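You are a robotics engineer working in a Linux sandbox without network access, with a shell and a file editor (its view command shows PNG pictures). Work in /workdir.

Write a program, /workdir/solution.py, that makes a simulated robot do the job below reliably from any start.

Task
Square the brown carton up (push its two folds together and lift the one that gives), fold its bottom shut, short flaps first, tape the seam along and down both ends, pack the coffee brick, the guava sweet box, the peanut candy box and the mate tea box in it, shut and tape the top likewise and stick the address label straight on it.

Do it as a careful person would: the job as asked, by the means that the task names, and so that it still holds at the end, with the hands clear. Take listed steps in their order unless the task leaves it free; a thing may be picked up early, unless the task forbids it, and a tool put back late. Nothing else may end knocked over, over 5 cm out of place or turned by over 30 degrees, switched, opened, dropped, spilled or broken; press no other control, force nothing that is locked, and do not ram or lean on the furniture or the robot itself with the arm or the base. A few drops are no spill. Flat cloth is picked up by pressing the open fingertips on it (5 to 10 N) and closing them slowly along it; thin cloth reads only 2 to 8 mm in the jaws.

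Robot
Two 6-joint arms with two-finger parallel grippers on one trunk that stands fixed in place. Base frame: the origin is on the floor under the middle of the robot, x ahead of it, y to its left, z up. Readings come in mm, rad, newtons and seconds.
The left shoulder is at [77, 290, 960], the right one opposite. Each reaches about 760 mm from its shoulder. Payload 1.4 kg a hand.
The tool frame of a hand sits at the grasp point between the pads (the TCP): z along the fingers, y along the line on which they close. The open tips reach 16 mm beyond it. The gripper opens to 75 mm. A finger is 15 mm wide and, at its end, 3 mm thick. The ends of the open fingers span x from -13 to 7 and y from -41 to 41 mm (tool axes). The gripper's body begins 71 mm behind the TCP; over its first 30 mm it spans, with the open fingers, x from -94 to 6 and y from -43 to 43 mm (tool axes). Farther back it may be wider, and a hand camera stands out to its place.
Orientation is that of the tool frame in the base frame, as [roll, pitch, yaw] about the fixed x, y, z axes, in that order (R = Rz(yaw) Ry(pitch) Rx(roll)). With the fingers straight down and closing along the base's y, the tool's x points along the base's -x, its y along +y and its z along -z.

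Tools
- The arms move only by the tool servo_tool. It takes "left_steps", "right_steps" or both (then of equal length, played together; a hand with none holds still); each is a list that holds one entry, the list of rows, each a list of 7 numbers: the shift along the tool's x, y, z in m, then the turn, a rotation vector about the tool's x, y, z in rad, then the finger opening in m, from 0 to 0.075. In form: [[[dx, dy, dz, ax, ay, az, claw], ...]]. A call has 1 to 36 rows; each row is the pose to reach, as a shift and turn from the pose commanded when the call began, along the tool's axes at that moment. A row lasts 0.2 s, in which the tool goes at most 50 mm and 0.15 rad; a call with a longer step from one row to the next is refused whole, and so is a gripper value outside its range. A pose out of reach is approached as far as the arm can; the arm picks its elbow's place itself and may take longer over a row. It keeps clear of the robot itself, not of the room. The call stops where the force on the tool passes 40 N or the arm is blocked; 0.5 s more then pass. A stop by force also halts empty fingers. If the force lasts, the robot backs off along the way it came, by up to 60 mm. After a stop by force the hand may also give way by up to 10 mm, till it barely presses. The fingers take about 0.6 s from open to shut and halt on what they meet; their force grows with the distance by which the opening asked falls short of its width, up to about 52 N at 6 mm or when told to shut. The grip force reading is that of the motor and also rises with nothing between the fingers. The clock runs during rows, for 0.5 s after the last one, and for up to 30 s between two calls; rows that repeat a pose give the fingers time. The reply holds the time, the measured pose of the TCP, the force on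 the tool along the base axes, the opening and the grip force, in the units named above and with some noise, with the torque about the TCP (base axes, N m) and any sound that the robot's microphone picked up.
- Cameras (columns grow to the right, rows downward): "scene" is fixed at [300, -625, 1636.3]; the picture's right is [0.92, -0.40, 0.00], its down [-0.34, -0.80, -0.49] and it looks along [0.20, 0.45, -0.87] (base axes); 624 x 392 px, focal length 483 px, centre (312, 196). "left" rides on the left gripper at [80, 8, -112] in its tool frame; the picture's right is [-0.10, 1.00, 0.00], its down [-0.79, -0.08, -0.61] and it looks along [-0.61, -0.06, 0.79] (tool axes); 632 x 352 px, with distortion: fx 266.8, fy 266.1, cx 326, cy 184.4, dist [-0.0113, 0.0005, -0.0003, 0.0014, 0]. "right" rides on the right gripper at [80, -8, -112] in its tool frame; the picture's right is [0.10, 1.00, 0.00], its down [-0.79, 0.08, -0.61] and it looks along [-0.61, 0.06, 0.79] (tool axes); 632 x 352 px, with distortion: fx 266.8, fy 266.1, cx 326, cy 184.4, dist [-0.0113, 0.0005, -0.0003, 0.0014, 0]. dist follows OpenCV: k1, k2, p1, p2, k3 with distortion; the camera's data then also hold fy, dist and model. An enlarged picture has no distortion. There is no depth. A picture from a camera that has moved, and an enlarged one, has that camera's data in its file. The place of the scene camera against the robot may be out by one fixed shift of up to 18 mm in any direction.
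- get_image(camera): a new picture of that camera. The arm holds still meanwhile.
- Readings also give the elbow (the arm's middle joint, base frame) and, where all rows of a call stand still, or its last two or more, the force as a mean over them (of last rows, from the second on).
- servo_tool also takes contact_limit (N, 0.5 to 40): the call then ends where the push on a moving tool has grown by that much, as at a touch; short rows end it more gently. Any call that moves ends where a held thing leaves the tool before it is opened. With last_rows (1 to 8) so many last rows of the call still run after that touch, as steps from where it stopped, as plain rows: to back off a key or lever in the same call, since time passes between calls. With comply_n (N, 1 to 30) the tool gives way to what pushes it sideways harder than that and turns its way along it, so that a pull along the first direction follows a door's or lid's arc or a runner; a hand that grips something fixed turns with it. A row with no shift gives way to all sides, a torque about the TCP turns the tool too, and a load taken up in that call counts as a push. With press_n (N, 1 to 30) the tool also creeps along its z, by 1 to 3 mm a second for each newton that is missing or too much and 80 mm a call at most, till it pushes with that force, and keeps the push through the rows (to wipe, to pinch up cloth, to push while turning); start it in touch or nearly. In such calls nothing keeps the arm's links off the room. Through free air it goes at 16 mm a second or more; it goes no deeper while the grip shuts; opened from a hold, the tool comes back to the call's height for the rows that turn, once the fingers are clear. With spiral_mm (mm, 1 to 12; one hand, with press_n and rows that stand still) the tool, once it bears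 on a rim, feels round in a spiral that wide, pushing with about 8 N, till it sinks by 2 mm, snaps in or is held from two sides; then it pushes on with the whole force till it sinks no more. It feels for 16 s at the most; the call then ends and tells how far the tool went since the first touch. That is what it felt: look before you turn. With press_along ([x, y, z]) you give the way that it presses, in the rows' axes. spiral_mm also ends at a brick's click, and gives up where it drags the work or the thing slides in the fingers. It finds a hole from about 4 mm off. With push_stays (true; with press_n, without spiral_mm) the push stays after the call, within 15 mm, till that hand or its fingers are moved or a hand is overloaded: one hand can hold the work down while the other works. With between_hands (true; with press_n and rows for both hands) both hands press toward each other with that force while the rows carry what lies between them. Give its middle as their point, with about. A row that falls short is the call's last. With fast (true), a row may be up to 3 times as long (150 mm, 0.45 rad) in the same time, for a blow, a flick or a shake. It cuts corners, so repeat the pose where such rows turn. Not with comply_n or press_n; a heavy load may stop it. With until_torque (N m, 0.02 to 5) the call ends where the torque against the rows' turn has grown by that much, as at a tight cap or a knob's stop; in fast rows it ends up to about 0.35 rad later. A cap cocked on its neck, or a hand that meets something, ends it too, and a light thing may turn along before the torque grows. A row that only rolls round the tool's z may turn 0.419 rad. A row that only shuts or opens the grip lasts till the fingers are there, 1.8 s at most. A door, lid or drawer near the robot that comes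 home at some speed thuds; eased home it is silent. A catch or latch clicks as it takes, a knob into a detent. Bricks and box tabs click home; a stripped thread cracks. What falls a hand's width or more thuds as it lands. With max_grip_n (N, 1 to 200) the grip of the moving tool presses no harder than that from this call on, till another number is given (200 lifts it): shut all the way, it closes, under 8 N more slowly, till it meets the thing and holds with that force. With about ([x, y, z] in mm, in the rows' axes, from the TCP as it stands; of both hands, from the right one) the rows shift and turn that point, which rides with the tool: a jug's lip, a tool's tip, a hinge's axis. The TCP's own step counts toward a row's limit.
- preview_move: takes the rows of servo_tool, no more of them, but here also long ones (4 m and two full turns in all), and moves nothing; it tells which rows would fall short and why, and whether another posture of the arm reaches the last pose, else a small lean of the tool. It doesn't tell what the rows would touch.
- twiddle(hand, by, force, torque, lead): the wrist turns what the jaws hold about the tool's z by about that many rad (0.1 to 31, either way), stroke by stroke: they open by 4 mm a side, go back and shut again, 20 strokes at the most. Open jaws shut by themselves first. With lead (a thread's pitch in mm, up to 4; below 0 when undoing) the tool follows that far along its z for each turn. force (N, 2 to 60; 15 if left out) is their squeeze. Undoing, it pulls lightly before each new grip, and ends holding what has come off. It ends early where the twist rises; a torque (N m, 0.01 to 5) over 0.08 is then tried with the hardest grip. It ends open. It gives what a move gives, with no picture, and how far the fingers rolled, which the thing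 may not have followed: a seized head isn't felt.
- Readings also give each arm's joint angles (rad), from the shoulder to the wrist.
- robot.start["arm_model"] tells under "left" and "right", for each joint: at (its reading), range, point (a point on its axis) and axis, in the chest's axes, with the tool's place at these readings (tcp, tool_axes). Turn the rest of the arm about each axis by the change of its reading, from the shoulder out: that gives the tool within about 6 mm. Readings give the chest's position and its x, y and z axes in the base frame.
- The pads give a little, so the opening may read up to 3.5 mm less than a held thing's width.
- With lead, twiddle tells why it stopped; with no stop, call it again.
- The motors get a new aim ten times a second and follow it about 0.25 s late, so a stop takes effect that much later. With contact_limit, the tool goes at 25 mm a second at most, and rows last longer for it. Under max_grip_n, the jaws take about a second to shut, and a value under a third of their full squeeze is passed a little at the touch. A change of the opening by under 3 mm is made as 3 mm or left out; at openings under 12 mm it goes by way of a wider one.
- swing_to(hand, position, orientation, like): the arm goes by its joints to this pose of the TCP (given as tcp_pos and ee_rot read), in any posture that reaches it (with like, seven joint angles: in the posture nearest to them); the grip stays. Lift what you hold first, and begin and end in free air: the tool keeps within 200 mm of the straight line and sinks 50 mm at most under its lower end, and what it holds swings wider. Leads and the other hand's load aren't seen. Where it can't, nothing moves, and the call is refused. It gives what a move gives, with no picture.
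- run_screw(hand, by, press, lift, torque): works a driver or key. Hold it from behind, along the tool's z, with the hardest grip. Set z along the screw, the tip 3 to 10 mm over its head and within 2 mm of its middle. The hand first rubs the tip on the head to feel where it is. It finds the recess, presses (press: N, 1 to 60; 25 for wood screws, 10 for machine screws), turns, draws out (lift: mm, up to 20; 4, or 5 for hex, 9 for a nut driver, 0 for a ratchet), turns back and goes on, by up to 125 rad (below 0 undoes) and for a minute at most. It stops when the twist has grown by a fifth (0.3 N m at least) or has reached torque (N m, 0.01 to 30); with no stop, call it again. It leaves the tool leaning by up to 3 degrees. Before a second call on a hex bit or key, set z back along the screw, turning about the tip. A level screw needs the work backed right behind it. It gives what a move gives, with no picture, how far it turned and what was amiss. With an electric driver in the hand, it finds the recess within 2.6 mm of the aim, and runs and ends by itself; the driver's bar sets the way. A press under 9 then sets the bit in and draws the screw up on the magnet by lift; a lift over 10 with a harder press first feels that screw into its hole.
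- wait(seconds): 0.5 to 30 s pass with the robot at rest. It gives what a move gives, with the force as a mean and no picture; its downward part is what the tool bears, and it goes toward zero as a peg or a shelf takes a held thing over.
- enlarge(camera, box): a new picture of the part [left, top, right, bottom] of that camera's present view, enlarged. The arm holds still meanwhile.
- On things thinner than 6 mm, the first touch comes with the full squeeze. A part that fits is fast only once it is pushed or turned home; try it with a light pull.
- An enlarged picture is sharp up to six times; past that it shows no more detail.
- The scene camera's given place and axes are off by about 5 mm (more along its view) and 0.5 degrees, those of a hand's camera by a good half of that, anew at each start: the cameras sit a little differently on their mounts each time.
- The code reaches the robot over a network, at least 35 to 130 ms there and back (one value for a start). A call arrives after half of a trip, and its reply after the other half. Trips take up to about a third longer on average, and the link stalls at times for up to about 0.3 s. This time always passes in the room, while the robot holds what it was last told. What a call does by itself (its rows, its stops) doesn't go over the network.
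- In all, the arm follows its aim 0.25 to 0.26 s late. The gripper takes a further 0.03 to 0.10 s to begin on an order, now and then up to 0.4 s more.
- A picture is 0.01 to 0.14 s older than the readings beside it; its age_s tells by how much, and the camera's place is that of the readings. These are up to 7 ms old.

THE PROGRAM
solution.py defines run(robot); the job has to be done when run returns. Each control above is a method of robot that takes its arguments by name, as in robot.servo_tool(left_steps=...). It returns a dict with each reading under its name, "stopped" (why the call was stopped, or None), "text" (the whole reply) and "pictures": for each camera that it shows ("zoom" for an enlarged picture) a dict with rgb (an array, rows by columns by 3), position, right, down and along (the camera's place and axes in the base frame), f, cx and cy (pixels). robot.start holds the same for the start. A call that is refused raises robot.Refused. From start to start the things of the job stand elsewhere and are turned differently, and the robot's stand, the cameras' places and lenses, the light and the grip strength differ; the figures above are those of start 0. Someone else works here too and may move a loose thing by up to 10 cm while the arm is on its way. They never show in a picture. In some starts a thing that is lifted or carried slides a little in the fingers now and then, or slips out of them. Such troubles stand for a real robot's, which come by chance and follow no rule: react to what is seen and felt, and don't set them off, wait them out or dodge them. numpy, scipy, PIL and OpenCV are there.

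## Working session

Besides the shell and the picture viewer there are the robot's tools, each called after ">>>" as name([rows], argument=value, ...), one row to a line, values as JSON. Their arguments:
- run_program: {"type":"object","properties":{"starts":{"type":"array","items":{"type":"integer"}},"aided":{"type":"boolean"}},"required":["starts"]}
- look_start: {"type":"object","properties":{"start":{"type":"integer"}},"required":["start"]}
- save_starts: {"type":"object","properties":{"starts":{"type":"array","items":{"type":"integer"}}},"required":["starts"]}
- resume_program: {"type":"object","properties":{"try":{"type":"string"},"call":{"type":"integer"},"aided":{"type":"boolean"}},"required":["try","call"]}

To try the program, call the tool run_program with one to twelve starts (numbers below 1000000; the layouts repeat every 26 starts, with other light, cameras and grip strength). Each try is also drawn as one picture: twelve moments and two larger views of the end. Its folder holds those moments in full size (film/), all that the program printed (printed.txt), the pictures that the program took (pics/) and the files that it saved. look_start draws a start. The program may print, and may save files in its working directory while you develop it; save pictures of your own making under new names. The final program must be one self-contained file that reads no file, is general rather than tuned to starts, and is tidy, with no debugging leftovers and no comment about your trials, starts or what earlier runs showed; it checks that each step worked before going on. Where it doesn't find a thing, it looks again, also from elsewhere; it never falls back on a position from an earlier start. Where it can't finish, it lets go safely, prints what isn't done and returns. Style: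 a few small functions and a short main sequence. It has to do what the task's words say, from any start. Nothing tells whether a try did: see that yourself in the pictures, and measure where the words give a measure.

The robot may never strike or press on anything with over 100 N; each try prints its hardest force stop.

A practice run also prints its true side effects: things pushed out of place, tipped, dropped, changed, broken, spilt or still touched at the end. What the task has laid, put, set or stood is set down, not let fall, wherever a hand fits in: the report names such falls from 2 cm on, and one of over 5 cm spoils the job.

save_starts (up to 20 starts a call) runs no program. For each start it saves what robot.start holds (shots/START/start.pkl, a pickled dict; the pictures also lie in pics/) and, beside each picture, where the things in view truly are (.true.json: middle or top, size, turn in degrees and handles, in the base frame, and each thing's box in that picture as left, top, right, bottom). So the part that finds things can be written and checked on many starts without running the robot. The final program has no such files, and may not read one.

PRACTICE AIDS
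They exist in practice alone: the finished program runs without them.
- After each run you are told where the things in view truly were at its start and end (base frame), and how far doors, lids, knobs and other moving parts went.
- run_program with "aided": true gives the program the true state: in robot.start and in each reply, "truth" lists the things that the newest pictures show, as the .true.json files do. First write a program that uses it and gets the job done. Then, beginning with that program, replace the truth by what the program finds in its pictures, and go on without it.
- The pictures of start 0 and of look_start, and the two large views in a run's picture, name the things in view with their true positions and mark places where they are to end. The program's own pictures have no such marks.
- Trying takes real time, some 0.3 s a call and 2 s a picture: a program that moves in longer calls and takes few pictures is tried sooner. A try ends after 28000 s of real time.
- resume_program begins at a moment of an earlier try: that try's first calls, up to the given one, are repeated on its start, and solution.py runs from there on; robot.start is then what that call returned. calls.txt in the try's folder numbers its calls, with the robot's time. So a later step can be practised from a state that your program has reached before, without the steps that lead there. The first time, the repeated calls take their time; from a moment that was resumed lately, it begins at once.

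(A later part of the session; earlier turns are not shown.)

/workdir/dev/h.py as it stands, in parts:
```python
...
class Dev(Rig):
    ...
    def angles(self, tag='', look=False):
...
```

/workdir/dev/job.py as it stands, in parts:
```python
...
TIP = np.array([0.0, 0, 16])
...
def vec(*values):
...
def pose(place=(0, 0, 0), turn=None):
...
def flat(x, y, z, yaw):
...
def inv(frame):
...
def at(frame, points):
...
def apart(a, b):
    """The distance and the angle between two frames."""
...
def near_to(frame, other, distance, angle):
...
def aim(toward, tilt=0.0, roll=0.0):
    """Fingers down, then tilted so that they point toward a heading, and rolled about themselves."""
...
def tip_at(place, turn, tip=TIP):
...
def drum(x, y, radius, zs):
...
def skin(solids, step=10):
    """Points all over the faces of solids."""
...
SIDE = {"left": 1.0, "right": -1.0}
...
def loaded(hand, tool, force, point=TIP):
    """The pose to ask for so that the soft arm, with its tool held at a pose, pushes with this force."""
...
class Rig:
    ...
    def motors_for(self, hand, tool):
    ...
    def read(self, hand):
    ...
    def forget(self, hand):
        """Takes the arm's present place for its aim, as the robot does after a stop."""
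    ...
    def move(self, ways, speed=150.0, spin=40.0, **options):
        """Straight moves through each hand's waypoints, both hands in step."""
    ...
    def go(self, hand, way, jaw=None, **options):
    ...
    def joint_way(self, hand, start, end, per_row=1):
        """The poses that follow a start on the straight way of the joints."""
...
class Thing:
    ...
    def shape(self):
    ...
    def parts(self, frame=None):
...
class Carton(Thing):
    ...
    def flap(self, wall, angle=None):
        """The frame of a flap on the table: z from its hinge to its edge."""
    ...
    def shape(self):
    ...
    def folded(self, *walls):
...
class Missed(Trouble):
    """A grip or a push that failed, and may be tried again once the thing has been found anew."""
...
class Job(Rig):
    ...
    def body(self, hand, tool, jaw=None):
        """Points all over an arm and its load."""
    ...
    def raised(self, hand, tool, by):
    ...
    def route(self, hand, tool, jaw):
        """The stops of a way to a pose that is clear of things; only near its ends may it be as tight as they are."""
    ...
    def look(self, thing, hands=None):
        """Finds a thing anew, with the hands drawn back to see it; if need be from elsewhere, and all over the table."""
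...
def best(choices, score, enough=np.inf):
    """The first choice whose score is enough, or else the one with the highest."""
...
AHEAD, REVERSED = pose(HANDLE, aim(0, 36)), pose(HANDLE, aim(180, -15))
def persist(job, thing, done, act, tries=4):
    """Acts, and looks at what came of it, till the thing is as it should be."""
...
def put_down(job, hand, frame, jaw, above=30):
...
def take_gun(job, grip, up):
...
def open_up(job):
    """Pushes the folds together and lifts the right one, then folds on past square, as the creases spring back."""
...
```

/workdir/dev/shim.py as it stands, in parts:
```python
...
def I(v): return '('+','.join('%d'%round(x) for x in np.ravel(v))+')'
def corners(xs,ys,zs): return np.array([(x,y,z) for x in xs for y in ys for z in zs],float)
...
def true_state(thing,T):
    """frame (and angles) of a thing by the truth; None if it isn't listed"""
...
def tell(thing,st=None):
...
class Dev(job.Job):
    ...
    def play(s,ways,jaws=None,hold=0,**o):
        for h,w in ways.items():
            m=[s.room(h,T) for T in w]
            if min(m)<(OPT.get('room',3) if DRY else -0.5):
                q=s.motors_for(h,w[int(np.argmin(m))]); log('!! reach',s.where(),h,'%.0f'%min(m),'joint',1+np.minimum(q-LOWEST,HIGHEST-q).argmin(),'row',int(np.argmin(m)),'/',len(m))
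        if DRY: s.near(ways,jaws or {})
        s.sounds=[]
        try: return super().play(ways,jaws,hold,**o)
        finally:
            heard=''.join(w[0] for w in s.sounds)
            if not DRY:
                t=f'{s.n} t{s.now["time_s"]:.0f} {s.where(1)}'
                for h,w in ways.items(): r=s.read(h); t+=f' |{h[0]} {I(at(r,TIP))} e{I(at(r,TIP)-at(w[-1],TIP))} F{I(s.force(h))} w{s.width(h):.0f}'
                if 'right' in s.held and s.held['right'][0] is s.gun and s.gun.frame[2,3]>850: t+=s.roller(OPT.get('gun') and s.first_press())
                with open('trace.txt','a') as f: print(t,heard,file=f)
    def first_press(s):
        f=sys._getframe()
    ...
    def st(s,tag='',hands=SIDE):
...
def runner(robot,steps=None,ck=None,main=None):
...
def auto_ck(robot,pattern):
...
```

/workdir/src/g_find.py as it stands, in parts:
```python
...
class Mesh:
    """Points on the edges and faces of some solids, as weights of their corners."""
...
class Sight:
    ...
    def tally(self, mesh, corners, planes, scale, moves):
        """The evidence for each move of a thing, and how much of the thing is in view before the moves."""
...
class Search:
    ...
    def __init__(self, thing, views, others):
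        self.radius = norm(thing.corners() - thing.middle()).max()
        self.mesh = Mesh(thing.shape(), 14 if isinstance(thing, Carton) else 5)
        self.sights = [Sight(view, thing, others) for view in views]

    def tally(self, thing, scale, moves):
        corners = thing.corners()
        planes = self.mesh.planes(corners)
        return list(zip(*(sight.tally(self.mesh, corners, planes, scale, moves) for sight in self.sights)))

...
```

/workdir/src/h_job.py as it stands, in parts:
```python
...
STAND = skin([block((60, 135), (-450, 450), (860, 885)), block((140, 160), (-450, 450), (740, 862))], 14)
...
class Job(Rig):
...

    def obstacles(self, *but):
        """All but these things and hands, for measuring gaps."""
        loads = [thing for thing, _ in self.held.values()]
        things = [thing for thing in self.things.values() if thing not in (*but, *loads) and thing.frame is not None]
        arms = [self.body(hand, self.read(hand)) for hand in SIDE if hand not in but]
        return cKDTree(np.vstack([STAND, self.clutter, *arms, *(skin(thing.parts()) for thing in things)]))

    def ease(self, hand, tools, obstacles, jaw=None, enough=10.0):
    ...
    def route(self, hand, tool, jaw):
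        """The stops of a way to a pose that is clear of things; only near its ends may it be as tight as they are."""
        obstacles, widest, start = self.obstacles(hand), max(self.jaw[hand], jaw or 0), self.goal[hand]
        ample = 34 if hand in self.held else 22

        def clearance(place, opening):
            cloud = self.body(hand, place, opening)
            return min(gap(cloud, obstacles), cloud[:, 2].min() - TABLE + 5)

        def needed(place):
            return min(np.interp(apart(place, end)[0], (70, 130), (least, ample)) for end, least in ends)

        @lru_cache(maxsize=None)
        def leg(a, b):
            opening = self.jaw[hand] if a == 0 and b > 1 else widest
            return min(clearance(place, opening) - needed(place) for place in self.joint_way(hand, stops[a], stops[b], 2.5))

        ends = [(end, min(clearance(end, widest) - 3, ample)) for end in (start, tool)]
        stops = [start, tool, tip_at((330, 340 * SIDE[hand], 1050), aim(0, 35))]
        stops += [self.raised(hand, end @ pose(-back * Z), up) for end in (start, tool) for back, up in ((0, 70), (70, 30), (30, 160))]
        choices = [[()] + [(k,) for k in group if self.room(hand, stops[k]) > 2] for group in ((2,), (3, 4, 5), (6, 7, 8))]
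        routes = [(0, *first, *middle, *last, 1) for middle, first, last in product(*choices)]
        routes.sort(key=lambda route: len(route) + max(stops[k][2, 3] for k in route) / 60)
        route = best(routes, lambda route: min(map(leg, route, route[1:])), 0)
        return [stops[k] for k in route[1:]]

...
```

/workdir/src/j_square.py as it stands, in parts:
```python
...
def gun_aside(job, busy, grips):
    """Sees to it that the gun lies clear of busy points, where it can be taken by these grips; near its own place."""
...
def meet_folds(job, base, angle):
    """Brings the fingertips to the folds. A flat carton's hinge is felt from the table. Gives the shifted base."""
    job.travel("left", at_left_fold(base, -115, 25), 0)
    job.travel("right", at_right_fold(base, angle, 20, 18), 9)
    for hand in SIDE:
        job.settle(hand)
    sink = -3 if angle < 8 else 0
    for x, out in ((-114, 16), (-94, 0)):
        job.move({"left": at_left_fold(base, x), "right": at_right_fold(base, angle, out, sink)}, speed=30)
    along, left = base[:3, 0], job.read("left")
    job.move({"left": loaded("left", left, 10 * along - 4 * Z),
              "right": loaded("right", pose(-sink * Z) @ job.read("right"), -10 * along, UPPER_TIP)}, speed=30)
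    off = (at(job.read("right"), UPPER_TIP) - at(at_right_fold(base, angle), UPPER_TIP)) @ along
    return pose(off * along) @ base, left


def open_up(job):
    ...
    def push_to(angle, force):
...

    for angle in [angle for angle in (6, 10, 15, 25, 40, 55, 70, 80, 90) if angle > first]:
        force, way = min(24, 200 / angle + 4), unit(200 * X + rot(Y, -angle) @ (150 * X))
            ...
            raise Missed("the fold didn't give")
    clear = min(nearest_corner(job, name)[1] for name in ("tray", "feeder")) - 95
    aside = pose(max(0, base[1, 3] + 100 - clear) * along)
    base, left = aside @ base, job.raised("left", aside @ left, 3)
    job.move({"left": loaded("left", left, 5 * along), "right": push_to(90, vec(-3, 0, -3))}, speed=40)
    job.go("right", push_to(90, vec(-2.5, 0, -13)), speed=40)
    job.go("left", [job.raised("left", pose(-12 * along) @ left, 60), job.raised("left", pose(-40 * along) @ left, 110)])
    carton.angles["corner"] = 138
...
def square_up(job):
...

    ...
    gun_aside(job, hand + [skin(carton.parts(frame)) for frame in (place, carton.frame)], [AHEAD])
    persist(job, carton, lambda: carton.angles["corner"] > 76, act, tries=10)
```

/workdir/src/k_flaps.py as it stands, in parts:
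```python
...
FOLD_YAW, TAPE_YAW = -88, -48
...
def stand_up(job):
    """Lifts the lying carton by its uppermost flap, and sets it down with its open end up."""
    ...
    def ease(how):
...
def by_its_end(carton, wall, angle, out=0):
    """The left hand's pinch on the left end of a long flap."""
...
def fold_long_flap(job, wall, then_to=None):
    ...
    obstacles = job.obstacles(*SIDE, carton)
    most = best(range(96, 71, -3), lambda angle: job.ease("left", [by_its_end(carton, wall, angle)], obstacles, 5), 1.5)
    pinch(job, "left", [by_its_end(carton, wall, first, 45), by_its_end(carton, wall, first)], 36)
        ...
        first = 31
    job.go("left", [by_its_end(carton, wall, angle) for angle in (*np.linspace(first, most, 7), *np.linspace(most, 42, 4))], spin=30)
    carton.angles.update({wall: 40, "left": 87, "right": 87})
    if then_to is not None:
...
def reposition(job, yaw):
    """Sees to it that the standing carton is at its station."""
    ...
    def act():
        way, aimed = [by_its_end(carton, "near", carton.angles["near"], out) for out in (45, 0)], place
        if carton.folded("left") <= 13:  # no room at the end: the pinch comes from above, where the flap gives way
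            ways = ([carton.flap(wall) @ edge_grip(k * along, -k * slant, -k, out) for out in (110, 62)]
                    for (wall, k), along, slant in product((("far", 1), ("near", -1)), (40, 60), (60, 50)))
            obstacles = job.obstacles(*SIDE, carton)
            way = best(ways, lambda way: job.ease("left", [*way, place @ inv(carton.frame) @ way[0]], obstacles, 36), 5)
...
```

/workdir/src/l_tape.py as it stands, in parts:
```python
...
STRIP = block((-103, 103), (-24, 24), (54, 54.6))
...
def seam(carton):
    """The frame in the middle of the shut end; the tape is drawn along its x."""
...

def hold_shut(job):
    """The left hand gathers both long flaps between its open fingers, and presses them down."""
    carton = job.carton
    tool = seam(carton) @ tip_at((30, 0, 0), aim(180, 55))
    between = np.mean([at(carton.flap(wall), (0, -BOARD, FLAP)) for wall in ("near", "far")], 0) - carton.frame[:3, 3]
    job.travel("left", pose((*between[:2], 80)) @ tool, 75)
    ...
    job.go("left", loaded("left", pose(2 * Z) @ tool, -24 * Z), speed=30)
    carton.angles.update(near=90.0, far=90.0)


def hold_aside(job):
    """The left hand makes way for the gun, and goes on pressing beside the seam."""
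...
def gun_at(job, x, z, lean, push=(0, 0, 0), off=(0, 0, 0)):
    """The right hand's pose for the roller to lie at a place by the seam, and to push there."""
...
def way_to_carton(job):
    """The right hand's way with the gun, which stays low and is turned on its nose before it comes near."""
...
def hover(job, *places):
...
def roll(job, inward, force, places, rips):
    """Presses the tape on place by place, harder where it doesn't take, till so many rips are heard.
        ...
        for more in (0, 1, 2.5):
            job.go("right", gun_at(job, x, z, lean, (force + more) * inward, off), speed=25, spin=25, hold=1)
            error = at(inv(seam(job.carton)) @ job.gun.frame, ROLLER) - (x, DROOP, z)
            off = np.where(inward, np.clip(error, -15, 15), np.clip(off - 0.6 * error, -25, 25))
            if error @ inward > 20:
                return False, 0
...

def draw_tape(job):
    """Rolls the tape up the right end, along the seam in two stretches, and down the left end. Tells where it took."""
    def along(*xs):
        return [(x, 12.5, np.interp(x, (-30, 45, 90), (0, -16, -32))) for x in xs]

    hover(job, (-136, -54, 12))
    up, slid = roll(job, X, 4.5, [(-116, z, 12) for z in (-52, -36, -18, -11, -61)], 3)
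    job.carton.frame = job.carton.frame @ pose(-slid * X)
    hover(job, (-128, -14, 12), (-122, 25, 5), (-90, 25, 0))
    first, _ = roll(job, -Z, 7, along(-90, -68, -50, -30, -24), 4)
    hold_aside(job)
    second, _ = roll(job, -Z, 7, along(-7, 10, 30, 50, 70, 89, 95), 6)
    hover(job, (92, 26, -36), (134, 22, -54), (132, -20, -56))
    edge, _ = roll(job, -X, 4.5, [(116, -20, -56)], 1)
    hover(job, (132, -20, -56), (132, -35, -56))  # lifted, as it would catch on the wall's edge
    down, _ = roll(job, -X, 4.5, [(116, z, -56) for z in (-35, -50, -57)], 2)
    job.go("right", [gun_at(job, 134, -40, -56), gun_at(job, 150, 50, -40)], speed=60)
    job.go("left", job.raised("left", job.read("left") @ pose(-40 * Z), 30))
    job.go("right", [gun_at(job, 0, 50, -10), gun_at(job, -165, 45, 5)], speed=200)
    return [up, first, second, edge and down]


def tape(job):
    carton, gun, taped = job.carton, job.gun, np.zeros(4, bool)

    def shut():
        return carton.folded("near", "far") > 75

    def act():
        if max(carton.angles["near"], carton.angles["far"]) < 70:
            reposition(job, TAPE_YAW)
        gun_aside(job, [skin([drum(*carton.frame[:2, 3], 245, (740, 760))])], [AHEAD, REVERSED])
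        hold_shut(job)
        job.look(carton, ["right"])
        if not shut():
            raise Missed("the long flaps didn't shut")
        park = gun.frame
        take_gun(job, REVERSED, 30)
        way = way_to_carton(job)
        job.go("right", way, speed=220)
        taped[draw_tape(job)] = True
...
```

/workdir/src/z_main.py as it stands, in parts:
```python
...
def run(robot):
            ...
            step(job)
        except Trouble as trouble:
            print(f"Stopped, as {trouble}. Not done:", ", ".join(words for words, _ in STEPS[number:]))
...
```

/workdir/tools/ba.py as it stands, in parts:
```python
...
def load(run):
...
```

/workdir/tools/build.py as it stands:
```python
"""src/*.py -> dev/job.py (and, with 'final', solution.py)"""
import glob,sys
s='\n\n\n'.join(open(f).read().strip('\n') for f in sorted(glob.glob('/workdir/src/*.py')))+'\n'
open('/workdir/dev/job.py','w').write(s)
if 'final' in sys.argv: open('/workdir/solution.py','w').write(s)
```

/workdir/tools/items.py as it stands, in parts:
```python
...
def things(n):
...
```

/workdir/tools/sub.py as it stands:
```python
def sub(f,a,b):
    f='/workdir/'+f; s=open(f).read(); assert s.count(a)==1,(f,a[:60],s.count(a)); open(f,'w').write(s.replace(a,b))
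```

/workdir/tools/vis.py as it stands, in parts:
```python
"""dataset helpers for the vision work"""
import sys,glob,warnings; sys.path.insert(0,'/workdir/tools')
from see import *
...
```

```bash
cd /workdir; sed -n '1,/CK 1/p' runs/103_start58/log.txt | cut -c1-150; awk '$1>=131 && $1<=160 || $1>=217 && $1<=226 || $1>=557 && $1<=575' runs/103_start58/trace.txt | cut -c1-130; python3 tools/see.py runs/103_start58 3 0.7 6 7; python3 tools/tp.py 103 2>&1 | cut -c1-220 | head -30
```

```text
found car44 e(-4,-3,0) tap29/4/27 e(0,-1,0) lab56 e(-4,-4,0) fee42 e(-6,-4,0) mat45 e(-2,-3,0) pea35 e(-3,-4,0) gua33 e(-2,-4,0) cof24/24/24 e(-2,-4,0
CK 0 call 67
[70 t=136] L1 take_gun>take:1202 tape (446,-603,740) y0 t0 e(7,-3,0) q33
[82 t=150] L2 gun_aside>move_gun:1303 tape (465,-658,740) y0 t0 e(3,-3,0) q34
[85 t=156] L3 square_up>drag:1361 carton (407,-331,746) y-90 t90 n0 r0 f0 l0 c2 e(-3,-6,0) q43
[94 t=174] L4 square_up carton (388,-296,746) y-90 t90 n0 r0 f0 l0 c2 e(-3,-3,0) q46
PRINT Once more, as the fold didn't give.
[115 t=207] L5 square_up carton (391,-314,746) y-89 t90 n0 r0 f0 l0 c2 e(-3,-3,0) q46
[143 t=259] L6 square_up carton (390,-251,818) y-92 t90 n0 r0 f0 l0 c81 e(-3,-4,0) q43
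CK 1 call 143
131 t232 open_up:1405 |l (356,-138,741) e(-6,11,-3) F(-2,6,4) w0 |r (361,-345,892) e(3,-3,3) F(2,-5,8) w8 
132 t233 open_up:1412 |l (356,-157,746) e(-6,14,-6) F(-3,8,0) w0 |r (357,-362,893) e(-2,0,2) F(0,0,5) w8 
133 t234 open_up:1413 |r (357,-363,891) e(-3,12,10) F(2,-5,22) w9 
134 t235 open_up:1414 |l (352,-114,854) e(-6,1,0) F(3,-2,0) w0 
135 t241 park:1096 |l (193,489,929) e(-7,-1,-1) F(1,2,0) w75 
136 t245 open_up:1418 |r (354,-242,843) e(-5,16,18) F(-1,-11,34) w9 
137 t248 open_up:1420 |r (361,-345,885) e(0,2,1) F(-2,1,0) w8 
138 t249 open_up:1421 |r (361,-376,925) e(0,1,2) F(-1,1,-1) w8 
139 t254 square_up:1444 |l (340,-115,1005) e(-2,-2,2) F(-2,1,0) w75 
140 t259 square_up:1444 |r (245,-309,1009) e(4,4,3) F(0,0,1) w75 
144 t266 park:1096 |r (197,-487,930) e(-3,3,0) F(-1,1,-1) w75 
145 t274 pinch:1467 |l (240,-191,903) e(0,2,0) F(0,0,1) w32 
146 t275 pinch:1469 |l (281,-215,894) e(-2,-1,2) F(-1,2,1) w32 
147 t276 pinch:1470 |l (282,-216,893) e(-1,-2,1) F(-1,2,1) w0 
148 t278 withdraw:1192 |l (280,-218,893) e(-2,-2,1) F(0,0,-1) w16 
149 t279 withdraw:1193 |l (272,-183,941) e(0,0,0) F(0,-2,-1) w16 
150 t281 <genexpr>:1086 |l (270,-185,1018) e(-2,-3,7) F(-1,0,-1) w16 
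151 t288 set_upright:1607 |l (341,-98,1004) e(0,0,-1) F(-2,1,0) w75 
152 t294 set_upright:1607 |r (263,-345,1008) e(-1,3,0) F(0,0,1) w75 
156 t301 park:1096 |r (197,-488,931) e(-3,2,1) F(-1,1,-1) w75 
157 t309 <genexpr>:1086 |l (247,-246,953) e(1,1,-2) F(0,0,1) w75 
158 t310 pinch:1467 |l (246,-250,902) e(0,-3,17) F(1,2,1) w32 
160 t312 pinch:1467 |l (247,-250,941) e(0,0,-1) F(0,-1,-2) w32 
217 t451 pinch:1467 |l (364,-101,979) e(-1,0,-1) F(2,-1,0) w36 
218 t453 pinch:1469 |l (360,-146,971) e(1,0,2) F(-2,1,0) w36 
219 t454 pinch:1470 |l (362,-147,970) e(3,-1,1) F(-2,2,0) w3 
220 t455 slide:1581 |l (341,-139,971) e(1,0,2) F(2,-1,0) w3 
221 t456 reposition:1603 |l (341,-139,971) e(2,0,2) F(2,-1,-1) w25 
222 t457 reposition:1603 |l (339,-94,976) e(1,0,-4) F(1,-1,-1) w25 
223 t463 reposition:1603 |l (369,-63,1052) e(-1,0,-1) F(-1,0,0) w75 
224 t464 reposition:1603 |r (290,-315,1055) e(-3,-2,-1) F(0,0,1) w74 
557 t1174 take_box:1820 |r (388,121,810) e(0,-2,-2) F(1,3,-2) w52 
558 t1177 <genexpr>:1086 |r (386,117,999) e(1,0,-2) F(0,-1,-3) w51 
559 t1183 put_in:1881 |r (434,-208,977) e(-4,2,0) F(2,0,-1) w50 
560 t1186 put_in:1882 |r (455,-187,807) e(-2,1,-2) F(0,0,-1) w50 
561 t1187 put_in:1884 |r (460,-185,800) e(3,3,36) F(2,-1,-2) w50 
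563 t1190 put_in:1886 |r (439,-207,977) e(1,3,0) F(0,0,-3) w50 
564 t1197 <genexpr>:1086 |r (391,117,1000) e(4,1,2) F(0,0,0) w50 
565 t1199 put_down:1219 |r (388,119,809) e(0,-5,0) F(-2,-3,-2) w50 
566 t1200 put_down:1220 |r (388,124,810) e(0,0,1) F(-3,-4,-2) w50 
567 t1202 put_down:1221 |r (392,135,779) e(4,11,16) F(-2,-2,18) w50 
568 t1202 put_down:1223 |r (392,136,772) e(4,12,13) F(-2,-4,17) w50 
569 t1204 put_down:1224 |r (388,131,758) e(0,7,-1) F(-2,-2,4) w72 
570 t1205 put_down:1225 |r (386,124,816) e(-2,0,-4) F(0,0,0) w72 
571 t1206 withdraw:1192 |r (385,128,815) e(-1,3,-1) F(2,3,0) w75 
572 t1208 withdraw:1193 |r (383,119,893) e(-1,6,0) F(0,0,-1) w75 
573 t1209 <genexpr>:1086 |r (383,113,963) e(0,0,-1) F(3,3,1) w75 
574 t1214 park:1096 |r (196,-491,929) e(-4,-1,-1) F(1,-1,0) w75 
53 237 R -51/10r -36/10r -18/11r T 1111111211 L -16/8r -33/7r -49/8r
53 509 R -51/12r -35/13r -17/13r T 1111111121 L -10/10r -30/11r -48/12r
55 249 R -51/9r -36/10r -19/10r T 1111.111....1.... L 0/10 -4/10 -16/10r -32/10r -48/10r
55 316 R -51/10r -35/10r -18/11r T 1111111121 L -16/10r -32/10r -48/10 -49/10 -50/10 -56/10 -57/10 -58/9
55 627 R -50/7r -37/7r -19/8r T 1111111211 L -14/9r -32/10r -49/11r
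58 352 R -50/6 -51/3 -51/-1 -38/3 -35/-1 T .................................. L -17/8 -14/0 -17/-4 -15/-6 -27/-1 -36/-4
58 455 R -53/11r -34/11r -19/11r T 1111111211 L -16/9r -29/9r -48/9r
58 901 R -50/11r -34/12r -18/12r T 1111111211 L -14/6r -28/6r -48/6r
59 241 R -52/9r -37/9r -18/9r T 1111111211 L -17/6r -32/6r -48/6r
59 518 R -49/10r -34/11r -17/11r T 1111111211 L -17/8r -33/9r -48/8r
68 286 R -54/11r -37/11r -15/11r T 1111111211 L -17/8r -32/8r -49/8r
68 603 R -49/7r -33/8r -18/8r -2/-1 -3/-1 -3/-1 -2/-2 T ........... L
75 242 R -50/8r -35/8r -19/9r T 1111111211 L -14/5r -29/5r -48/5r
75 479 R -51/11r -35/12r -18/12r T 1111111211 L -14/6r -30/6r -50/6r
```

View /workdir/view/m.png

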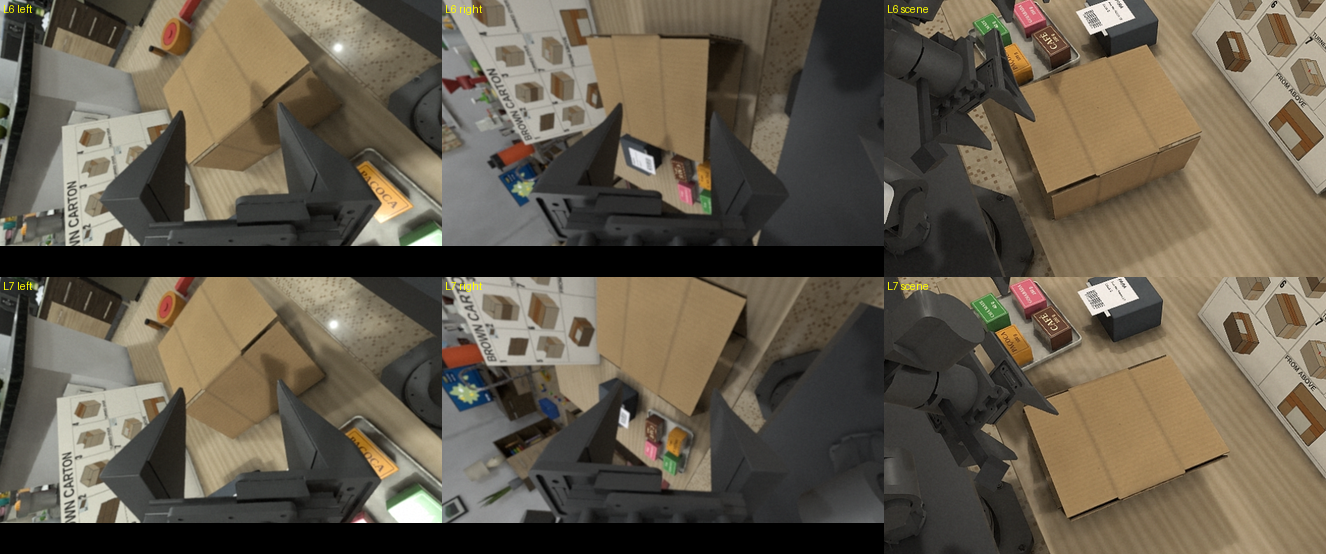

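```bash
cd /workdir; cat > /tmp/e.py <<'E'
import sys; sys.path.insert(0,'/workdir/tools')
from sub import sub
# meshes per shape
sub('src/g_find.py','''        self.mesh = Mesh(thing.shape(), 14 if isinstance(thing, Carton) else 5)
''','''        shapes = {len(twin.shape()): twin.shape() for twin in (thing.seen or thing, thing)}  # a strip of tape may be new
        self.meshes = {count: Mesh(shape, 14 if isinstance(thing, Carton) else 5) for count, shape in shapes.items()}
''')
sub('src/g_find.py','''        corners = thing.corners()
        planes = self.mesh.planes(corners)
        return list(zip(*(sight.tally(self.mesh, corners''','''        corners, mesh = thing.corners(), self.meshes[len(thing.shape())]
        planes = mesh.planes(corners)
        return list(zip(*(sight.tally(mesh, corners''')
# squaring
sub('src/j_square.py','sink = -3 if angle < 8 else 0','sink = -3 if angle < 3.5 else 3')
sub('src/j_square.py','pose(-sink * Z) @ job.read("right")','pose(max(0, -sink) * Z) @ job.read("right")')
sub('src/j_square.py','''    aside = pose(max(0, base[1, 3] + 100 - clear) * along)
    base, left = aside @ base, job.raised("left", aside @ left, 3)
    job.move({"left": loaded("left", left, 5 * along), "right": push_to(90, vec(-3, 0, -3))}, speed=40)
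''','''    aside = pose(max(0, base[1, 3] + 100 - clear) * along)
    base, left, due = aside @ base, job.raised("left", aside @ left, 8), at(aside @ job.read("left"), TIP)
    job.move({"left": loaded("left", left, 5 * along), "right": push_to(90, vec(-3, 0, -3))}, speed=40)
    base = pose((at(job.read("left"), TIP) - due) @ along * along) @ base
''')
sub('src/j_square.py','act, tries=10)','act, tries=14)')
# flaps
sub('src/k_flaps.py','''    job.go("left", [by_its_end(carton, wall, angle) for angle in (*np.linspace(first, most, 7), *np.linspace(most, 42, 4))], spin=30)
''','''    job.go("left", [by_its_end(carton, wall, angle) for angle in np.linspace(first, most, 7)], spin=30)
    if most < 87:  # the wrist rolls no farther, so the flap has to turn in the fingers
        job.go("left", pose(by_its_end(carton, wall, 90)[:3, 3], job.goal["left"]), 9, speed=50)
    job.go("left", [by_its_end(carton, wall, angle) for angle in np.linspace(most, 42, 4)], 0, spin=30)
''')
sub('src/k_flaps.py','best(range(96, 71, -3), lambda','best(range(96, 62, -3), lambda')
sub('src/k_flaps.py','if carton.folded("left") <= 13:','if carton.folded("left") < 35:')
sub('src/k_flaps.py','(40, 60), (60, 50)))\n','(40, 60), (50, 60)))\n')
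# tape
sub('src/l_tape.py','''def hold_shut(job):
    """The left hand gathers both long flaps between its open fingers, and presses them down."""
    carton = job.carton
    tool = seam(carton) @ tip_at((30, 0, 0), aim(180, 55))
''','''def hold_shut(job, aside):
    """The left hand gathers both long flaps between its open fingers, and presses them down.
    Tells how far beside the seam it has come to rest."""
    carton = job.carton
    tool = seam(carton) @ tip_at((30, aside, 0), aim(180, 55))
''')
sub('src/l_tape.py','''    carton.angles.update(near=90.0, far=90.0)
''','''    carton.angles.update(near=90.0, far=90.0)
    job.look(carton, ["right"])
    return at(inv(seam(carton)) @ job.read("left"), TIP)[1]
''')
sub('src/l_tape.py','''            job.go("right", gun_at(job, x, z, lean, (force + more) * inward, off), speed=25, spin=25, hold=1)
''','''            done = job.go("right", gun_at(job, x, z, lean, (force + more) * inward, off), speed=25, spin=25, hold=1)
''')
sub('src/l_tape.py','if error @ inward > 20:','if not done or error @ inward > 20:')
s=open('src/l_tape.py').read(); s=s[:s.index('def draw_tape')]+'''def draw_tape(job):
    """Rolls the tape up the right end, along the seam in two stretches, and down the left end.
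    Yields for each of them whether it took."""
    def along(*xs):
        return [(x, 12.5, np.interp(x, (-30, 45, 90), (0, -16, -32))) for x in xs]

    hover(job, (-136, -54, 12))
    took, slid = roll(job, X, 4.5, [(-116, z, 12) for z in (-52, -36, -18, -11, -61)], 3)
    job.carton.frame = job.carton.frame @ pose(-slid * X)
    hover(job, (-128, -14, 12), (-122, 25, 5), (-90, 25, 0))
    yield took
    yield roll(job, -Z, 7, along(-90, -68, -50, -30, -24), 4)[0]
    hold_aside(job)
    yield roll(job, -Z, 7, along(-7, 10, 30, 50, 70, 89, 95), 6)[0]
    hover(job, (92, 26, -36), (134, 22, -54), (132, -20, -56))
    edge, _ = roll(job, -X, 4.5, [(116, -20, -56)], 1)
    hover(job, (132, -20, -56), (132, -35, -56))  # lifted, as it would catch on the wall's edge
    took, _ = roll(job, -X, 4.5, [(116, z, -56) for z in (-35, -50, -57)], 2)
    job.go("right", [gun_at(job, 134, -40, -56), gun_at(job, 150, 50, -40)], speed=60)
    yield edge and took


def tape(job):
    carton, gun, taped, aside = job.carton, job.gun, np.zeros(4, bool), 0

    def shut():
        return carton.folded("near", "far") > 75

    def act():
        nonlocal aside
        if max(carton.angles["near"], carton.angles["far"]) < 70:
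            reposition(job, TAPE_YAW)
        gun_aside(job, [skin([drum(*carton.frame[:2, 3], 245, (740, 760))])], [AHEAD, REVERSED])
        beside = hold_shut(job, aside)
        if abs(beside) > 22 or not shut():
            aside -= 7 * np.sign(beside)
            raise Missed("the long flaps didn't shut")
        park = gun.frame
        take_gun(job, REVERSED, 30)
        way = way_to_carton(job)
        job.go("right", way, speed=220)
        for stretch, took in enumerate(draw_tape(job)):
            taped[stretch] |= took
            if not taped[stretch]:
                break
        carton.solids = [STRIP] if taped[2] else []
        job.go("left", job.raised("left", job.read("left") @ pose(-40 * Z), 30))
        job.go("right", [gun_at(job, *place) for place in ((-30, 50, -5), (-165, 45, 5))] + way[-2::-1], speed=210)
        put_down(job, "right", park, 60)
        job.look(gun, ["right"])

    persist(job, carton, lambda: shut() and taped.all(), act, 9)
'''
open('src/l_tape.py','w').write(s)
sub('src/z_main.py','except Trouble as trouble:','except (Trouble, robot.Refused) as trouble:')
sub('dev/shim.py',"""                with open('trace.txt','a') as f: print(t,heard,file=f)
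""","""                with open('trace.txt','a') as f: print(t,heard,s.moved(),file=f)
    def moved(s):
        out=''
        for t in s.things.values():
            try: st=true_state(t,s.truth)
            except Exception: st=None
            if st is None: continue
            old=s.mem.get(t.name)
            if old is None or not near_to(old[0],st[0],4,3) or st[1] and max(abs(old[1][k]-v) for k,v in st[1].items())>5:
                s.mem[t.name]=st
                if old is not None: out+=' *'+tell(t,st)
        return out
""")
E
python3 /tmp/e.py; python3 tools/build.py; grep -n "L6[0-9]\|PRINT\|CK [67]" runs/103_start55/log.txt | tail -18 | cut -c1-150
cat > solution.py <<'E'
import sys; sys.path.insert(0,'/workdir/dev')
from shim import *
OPT.update(truth=False,gun=False)
def run(robot): runner(robot, [], auto_ck(robot,'103_start58/ck_1.pkl'), lambda g: (stand_up(g), g.look(g.carton)))
E
```

```text
53:CK 6 call 555
57:PRINT Once more, as the tape gun slipped out of the fingers.
67:PRINT Once more, as the tape gun slipped out of the fingers.
71:CK 7 call 672
75:[702 t=1592] L60 put_gun_back>move_gun:1303 tape (533,-504,740) y63 t0 e(-2,5,0) q32
76:[706 t=1602] L61 take_gun>take:1202 tape (539,-505,740) y64 t0 e(4,4,0) q30
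77:[720 t=1625] L62 put_gun_back>move_gun:1303 tape (537,-496,740) y1 t0 e(-2,0,0) q33
79:[723 t=1632] L63 stick_label>take:1202 label (619,107,815) y-1 t0 e(-3,7,0) q47
80:[730 t=1642] L64 label_carton>stick_label:1950 carton (416,-217,794) y-50 t0 n90 r90 f52 l90 c90 e(-3,-3,2) f-38 q36
81:[751 t=1686] L65 label_carton>stick_label:1968 carton (419,-212,794) y-49 t0 n90 r86 f90 l90 c90 e(-1,4,2) q34
82:[754 t=1690] L66 label_carton label (382,-248,848) y-50 t0 e(-3,-1,3) q52
```

>>> resume_program(try="103_start58", call=143, aided=true)

```text
start 58: the program ran to its end; ended at 275 s after 4 calls; force stops 0; side effects: none; picture: runs/104_start58/film.png
truly, at the start (base frame, mm): brown carton middle [410.0, -250.0, 742.0], turned -90.0 degrees; coffee brick middle [404.0, 14.0, 764.0], turned 99.0 degrees; brown carton inside top [365.0, -250.0, 818.0], turned -90.0 degrees; guava sweet box middle [391.0, 113.0, 761.0], turned 94.0 degrees; peanut candy box middle [319.0, 3.0, 763.0], turned 96.0 degrees; mate tea box middle [306.0, 102.0, 764.0], turned 100.0 degrees; address label middle [522.0, 0.0, 815.0], turned -90.0 degrees; brown carton left bottom flap middle [325.0, -225.0, 748.0], turned to 0.0 degrees (shut 90.0, open 0.0); brown carton front bottom flap middle [321.0, -250.0, 742.0], turned to 0.0 degrees (shut 90.0, open 0.0); brown carton left wall middle [410.0, -225.0, 748.0], turned to 2.0 degrees (shut 90.0, open 0.0); brown carton back bottom flap middle [321.0, -400.0, 751.0], turned to 0.0 degrees (shut 90.0, open 0.0); brown carton left top flap middle [495.0, -225.0, 748.0], turned to 0.0 degrees (shut 90.0, open 0.0); brown carton front top flap middle [499.0, -250.0, 742.0], turned to 0.0 degrees (shut 90.0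, open 0.0); brown carton back wall middle [410.0, -400.0, 751.0], turned to 178.0 degrees (shut 90.0, open 0.0); brown carton back top flap middle [499.0, -400.0, 751.0], turned to 0.0 degrees (shut 90.0, open 0.0); pantry tray middle [355.0, 58.0, 746.0], turned 97.0 degrees
truly, at the end (base frame, mm): brown carton middle [390.0, -238.0, 742.0], turned -92.0 degrees; coffee brick middle [404.0, 14.0, 764.0], turned 99.0 degrees; guava sweet box middle [391.0, 113.0, 761.0], turned 94.0 degrees; peanut candy box middle [319.0, 3.0, 763.0], turned 96.0 degrees; mate tea box middle [306.0, 102.0, 764.0], turned 100.0 degrees; address label middle [522.0, 0.0, 815.0], turned -90.0 degrees; brown carton left bottom flap middle [307.0, -172.0, 810.0], turned to 0.0 degrees (shut 90.0, open 0.0); brown carton back bottom flap middle [299.0, -310.0, 874.0], turned to 1.5 degrees (shut 90.0, open 0.0); brown carton left wall middle [392.0, -174.0, 810.0], turned to 59.9 degrees (shut 90.0, open 0.0); brown carton front bottom flap middle [302.0, -235.0, 742.0], turned to 1.1 degrees (shut 90.0, open 0.0); brown carton back wall middle [388.0, -313.0, 875.0], turned to 120.1 degrees (shut 90.0, open 0.0); brown carton right bottom flap middle [301.0, -375.0, 808.0], turned to 0.1 degrees (shut 90.0, open 0.0); brown carton left top flap middle [477.0, -177.0, 809.0], turned to 0.4 degrees (shut 90.0, open 0.0); brown carton right wall middle [386.0, -377.0, 808.0], turned to 59.9 degrees (shut 90.0, open 0.0); brown carton back top flap middle [477.0, -316.0, 875.0], turned to 0.1 degrees (shut 90.0, open 0.0); brown carton front top flap middle [479.0, -241.0, 742.0], turned to 1.0 degrees (shut 90.0, open 0.0)
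truly, parts that move: brown carton left bottom flap turns from 90 (shut) to 0 (open) degrees: 0 at the start, 0 to 0 on the way, 0 at the end; brown carton front bottom flap turns from 90 (shut) to 0 (open) degrees: 0 at the start, 0 to 1.1 on the way, 1.1 at the end; brown carton left wall turns from 90 (shut) to 0 (open) degrees: 2 at the start, 2 to 135 on the way, 59.9 at the end; brown carton back bottom flap turns from 90 (shut) to 0 (open) degrees: 0 at the start, 0 to 1.5 on the way, 1.5 at the end; brown carton left top flap turns from 90 (shut) to 0 (open) degrees: 0 at the start, 0 to 0.4 on the way, 0.4 at the end; brown carton front top flap turns from 90 (shut) to 0 (open) degrees: 0 at the start, 0 to 1 on the way, 1 at the end; brown carton back wall turns from 90 (shut) to 0 (open) degrees: 178 at the start, 45 to 178 on the way, 120.1 at the end; brown carton back top flap turns from 90 (shut) to 0 (open) degrees: 0 at the start, 0 to 0.1 on the way, 0.1 at the end
```

```bash
cd /workdir; cat runs/104_start58/trace.txt | cut -c1-200; tail -5 runs/104_start58/log.txt; ls runs/104_start58/film; cat > /tmp/t.py <<'E'
import sys; sys.path.insert(0,'/workdir/dev')
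from shim import *
g=Dev.__new__(Dev); g.__dict__.update(pickle.load(open(f'/workdir/runs/103_start58/ck_1.pkl','rb')))
print(np.degrees(g.zero['left']),g.base['left'])
class Stop(Exception): pass
def p(job_,hand,way,jaw=32):
    ob=cKDTree(skin(g.carton.parts(),5))
    g.now['right_tcp_pos']=[197,-487,930]
    r=g.route(hand,way[0],jaw); a=g.goal[hand]
    for b in r:
        for T in g.joint_way(hand,a,b): 
            B=g.body(hand,T,32); d=ob.query(B)[0]; print(I(at(T,TIP)),I(np.degrees(g.motors_for(hand,T))),round(d.min()),I(at(inv(T),B[d.argmin()])))
        a=b; print()
    T=way[1]; B=g.body(hand,T,32); print(I(at(T,TIP)),I(np.degrees(g.motors_for(hand,T))),T[:3,:3].round(2)); 
    for k in (-1,1): print(at(inv(g.carton.flap('far'))@T,[(6,16*k,16),(-5,16*k,16),(-20,16*k,0),(6,16*k,-20)]))
    raise Stop
job.pinch=p; g.park=lambda *a:None
try: stand_up(g)
except Stop: pass
E
cd /tmp; python3 t.py
```

```text
144 t265 park:1097 |r (198,-486,930) e(-2,4,0) F(-1,1,-1) w75  
145 t273 pinch:1469 |l (240,-191,903) e(1,2,-1) F(0,0,1) w32   *carton (389,-270,811) y-92 t90 n1 r0 f2 l0 c64
146 t274 pinch:1471 |l (283,-215,894) e(0,-1,2) F(0,1,2) w32   *carton (389,-275,809) y-92 t90 n1 r0 f2 l0 c60
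147 t275 pinch:1472 |l (282,-215,892) e(-1,-1,0) F(-1,1,1) w0  
  File "/workdir/dev/job.py", line 1473, in pinch
    raise Missed("the fingers didn't get hold of a flap")
job.Missed: the fingers didn't get hold of a flap

real 15 s, sim 275 s, 147 calls
00_0s.png
01_17s.png
02_31s.png
03_50s.png
04_63s.png
05_83s.png
06_99s.png
07_156s.png
08_178s.png
09_210s.png
10_235s.png
11_275s.png
[ 0.5  0.1  0.  -0.7  1.9 -0.3] [-3.  -4.9  2.4]
(336,-119,993) (38,20,103,15,47,95) 98 (-5,18,16)
(331,-125,983) (39,21,104,12,49,89) 85 (-5,19,16)
(325,-130,972) (40,21,105,9,50,83) 74 (-5,18,16)
(321,-135,962) (42,22,106,5,51,77) 62 (-5,19,16)
(316,-140,952) (43,22,107,2,53,72) 51 (3,18,16)
(312,-144,942) (44,23,109,-1,54,66) 40 (6,18,16)
(308,-148,932) (45,23,110,-4,56,60) 30 (6,18,16)
(305,-152,923) (47,24,111,-7,57,54) 21 (6,19,16)
(301,-156,914) (48,24,112,-10,59,49) 13 (6,15,16)
(299,-160,905) (49,25,113,-13,60,43) 5 (6,15,16)
(296,-164,898) (50,25,114,-16,62,37) 1 (3,19,16)
(294,-167,891) (52,26,116,-20,63,31) 1 (-7,15,9)
(292,-171,885) (53,26,117,-23,65,25) 1 (-3,20,9)
(290,-174,879) (54,27,118,-26,66,20) 1 (6,-15,-6)
(289,-178,875) (55,27,119,-29,68,14) 1 (-23,21,-4)
(287,-181,871) (57,28,120,-32,69,8) 1 (-23,18,-4)
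(285,-183,868) (58,28,121,-35,71,2) 1 (-11,-15,-21)
(284,-186,866) (59,29,123,-38,72,-3) 1 (-3,25,-11)
(282,-189,865) (61,29,124,-41,74,-9) 1 (-5,15,-21)
(280,-191,865) (62,30,125,-44,75,-15) 1 (6,26,-18)
(277,-193,866) (63,30,126,-48,77,-21) 1 (-18,15,1)
(275,-194,867) (64,31,127,-51,78,-26) 1 (0,15,-21)
(272,-196,869) (66,31,128,-54,80,-32) 1 (-4,26,-18)
(268,-197,873) (67,32,130,-57,81,-38) 1 (-5,23,-4)
(265,-197,876) (68,32,131,-60,83,-44) 0 (-5,17,16)
(260,-197,881) (69,33,132,-63,84,-49) 1 (6,15,-3)
(256,-197,886) (71,33,133,-66,86,-55) 2 (6,16,16)
(251,-196,891) (72,34,134,-69,87,-61) 7 (6,15,16)
(245,-195,897) (73,34,135,-73,89,-67) 16 (6,15,16)
(239,-193,904) (74,35,137,-76,90,-73) 25 (6,-15,16)

(283,-214,892) (69,41,127,-73,84,-73) [[ 0.9  0.3  0.3]
 [ 0.3 -0.  -0.9]
 [-0.3  0.9 -0.1]]
[[47.  16.9 56.4]
 [43.3 13.7 66.2]
 [53.2  7.7 84.8]
 [80.8 13.1 68.1]]
[[ 47.  -13.5  46.5]
 [ 43.3 -16.7  56.3]
 [ 53.2 -22.8  74.9]
 [ 80.8 -17.3  58.2]]
```

View /workdir/runs/104_start58/film.png

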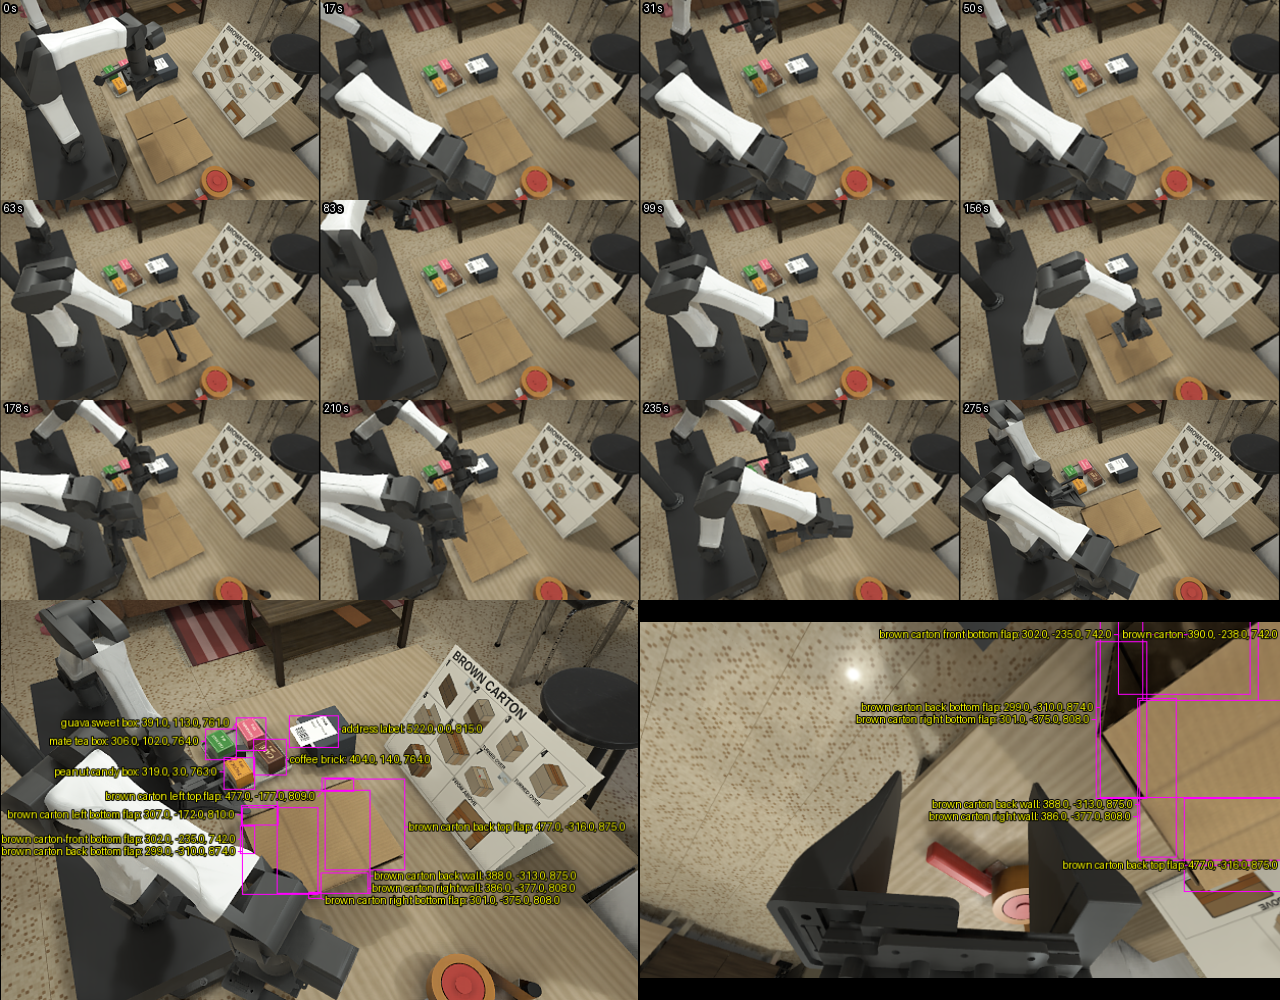

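```bash
cd /workdir; cat > /tmp/e.py <<'E'
import sys; sys.path.insert(0,'/workdir/tools')
from sub import sub
sub('src/h_job.py','''    def obstacles(self, *but):
        """All but these things and hands, for measuring gaps."""
''','''    def clouds(self, *but):
        """Points all over each thing and arm but these."""
''')
sub('src/h_job.py','''        return cKDTree(np.vstack([STAND, self.clutter, *arms, *(skin(thing.parts()) for thing in things)]))
''','''        return [STAND, self.clutter, *arms, *(skin(thing.parts()) for thing in things)]

    def obstacles(self, *but):
        return cKDTree(np.vstack(self.clouds(*but)))
''')
s=open('src/h_job.py').read(); a=s.index('        obstacles, widest, start ='); b=s.index('        stops = [start, tool, tip_at')
s=s[:a]+'''        clouds, widest, start = self.clouds(hand), max(self.jaw[hand], jaw or 0), self.goal[hand]
        obstacles, owners = cKDTree(np.vstack(clouds)), np.repeat(range(len(clouds) + 1), [*map(len, clouds), 1])
        ample = 34 if hand in self.held else 22

        def gaps(place, opening):
            """To each obstacle, and to the table."""
            body = self.body(hand, place, opening)
            distances, nearest = obstacles.query(body, distance_upper_bound=40)
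            least = np.r_[np.full(len(clouds), 40), body[:, 2].min() - TABLE + 5]
            np.minimum.at(least, owners[nearest], distances)
            return least

        def needed(place):
            return np.min([least + np.interp(apart(place, end)[0], (70, 130), (0, 1)) * (ample - least) for end, least in ends], 0)

        @lru_cache(maxsize=None)
        def leg(a, b):
            opening = self.jaw[hand] if a == 0 and b > 1 else widest
            return np.min([gaps(place, opening) - needed(place) for place in self.joint_way(hand, stops[a], stops[b], 2.5)])

        ends = [(end, np.minimum(0.9 * gaps(end, widest) - 2, ample)) for end in (start, tool)]
'''+s[b:]
open('src/h_job.py','w').write(s)
E
python3 /tmp/e.py; cat tools/d.sh; time bash tools/d.sh 0-9 6 16 11 22 2>&1 | cut -c1-140
```

```text
#!/bin/bash
# d.sh STEPS START... : build, then dry runs on two processors
cd /workdir; python3 tools/build.py; s=$1; shift; echo "$@" | tr ' ' '\n' | xargs -P2 -I{} python3 tools/dry.py $s {}
== 6 parkT:1105 L carton 1 | fold_long_flap:1580 L 2 j4 | stick_label:1970 L feeder 4 | dab:1964 hands 2 | pics 99 | real 69 s, sim 868 s, 3
== 16 parkT:1105 L carton 1 | fold_long_flap:1580 L 2 j4 | stick_label:1970 L feeder 3 | dab:1964 hands 2 | pics 111 | real 78 s, sim 938 s,
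== 11 put_down:1230 L -1 j4 | fold_long_flap:1580 L 2 j4 | fold_long_flap:1582 L label 2 | stick_label:1970 L feeder 3 | dab:1964 hands 2 | 
== 22 fold_long_flap:1580 L 2 j4 | stick_label:1970 L feeder 3 | dab:1964 hands 2 | pics 107 | real 71 s, sim 909 s, 382 calls
real	2m30.133s
user	4m53.891s
sys	0m0.428s
```

```bash
cd /workdir; cat > /tmp/e.py <<'E'
import sys; sys.path.insert(0,'/workdir/tools')
from sub import sub
sub('src/k_flaps.py','''    if most < 87:  # the wrist rolls no farther, so the flap has to turn in the fingers
        job.go("left", pose(by_its_end(carton, wall, 90)[:3, 3], job.goal["left"]), 9, speed=50)
''','''    flat_down = pose(by_its_end(carton, wall, 90)[:3, 3], job.goal["left"])  # where the wrist ends, the flap turns in the fingers
    if most < 87 and job.ease("left", [flat_down], obstacles, 9) > -0.5:
        job.go("left", flat_down, 9, speed=50)
''')
E
python3 /tmp/e.py; python3 tools/build.py
cat > solution.py <<'E'
import sys; sys.path.insert(0,'/workdir/dev')
from shim import *
OPT.update(truth=False,gun=False)
def main(g):
    for h in SIDE: g.forget(h)
    g.gun.frame=flat(427,-710,740,-16); g.carton.frame,A=true_state(g.carton,g.truth); g.carton.angles.update(A)
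    g.look(g.carton); open_up(g); g.look(g.carton)
def run(robot): runner(robot, [], '/workdir/runs/103_start63/ck_0.pkl', main)
E
```

```text
(no output)
```

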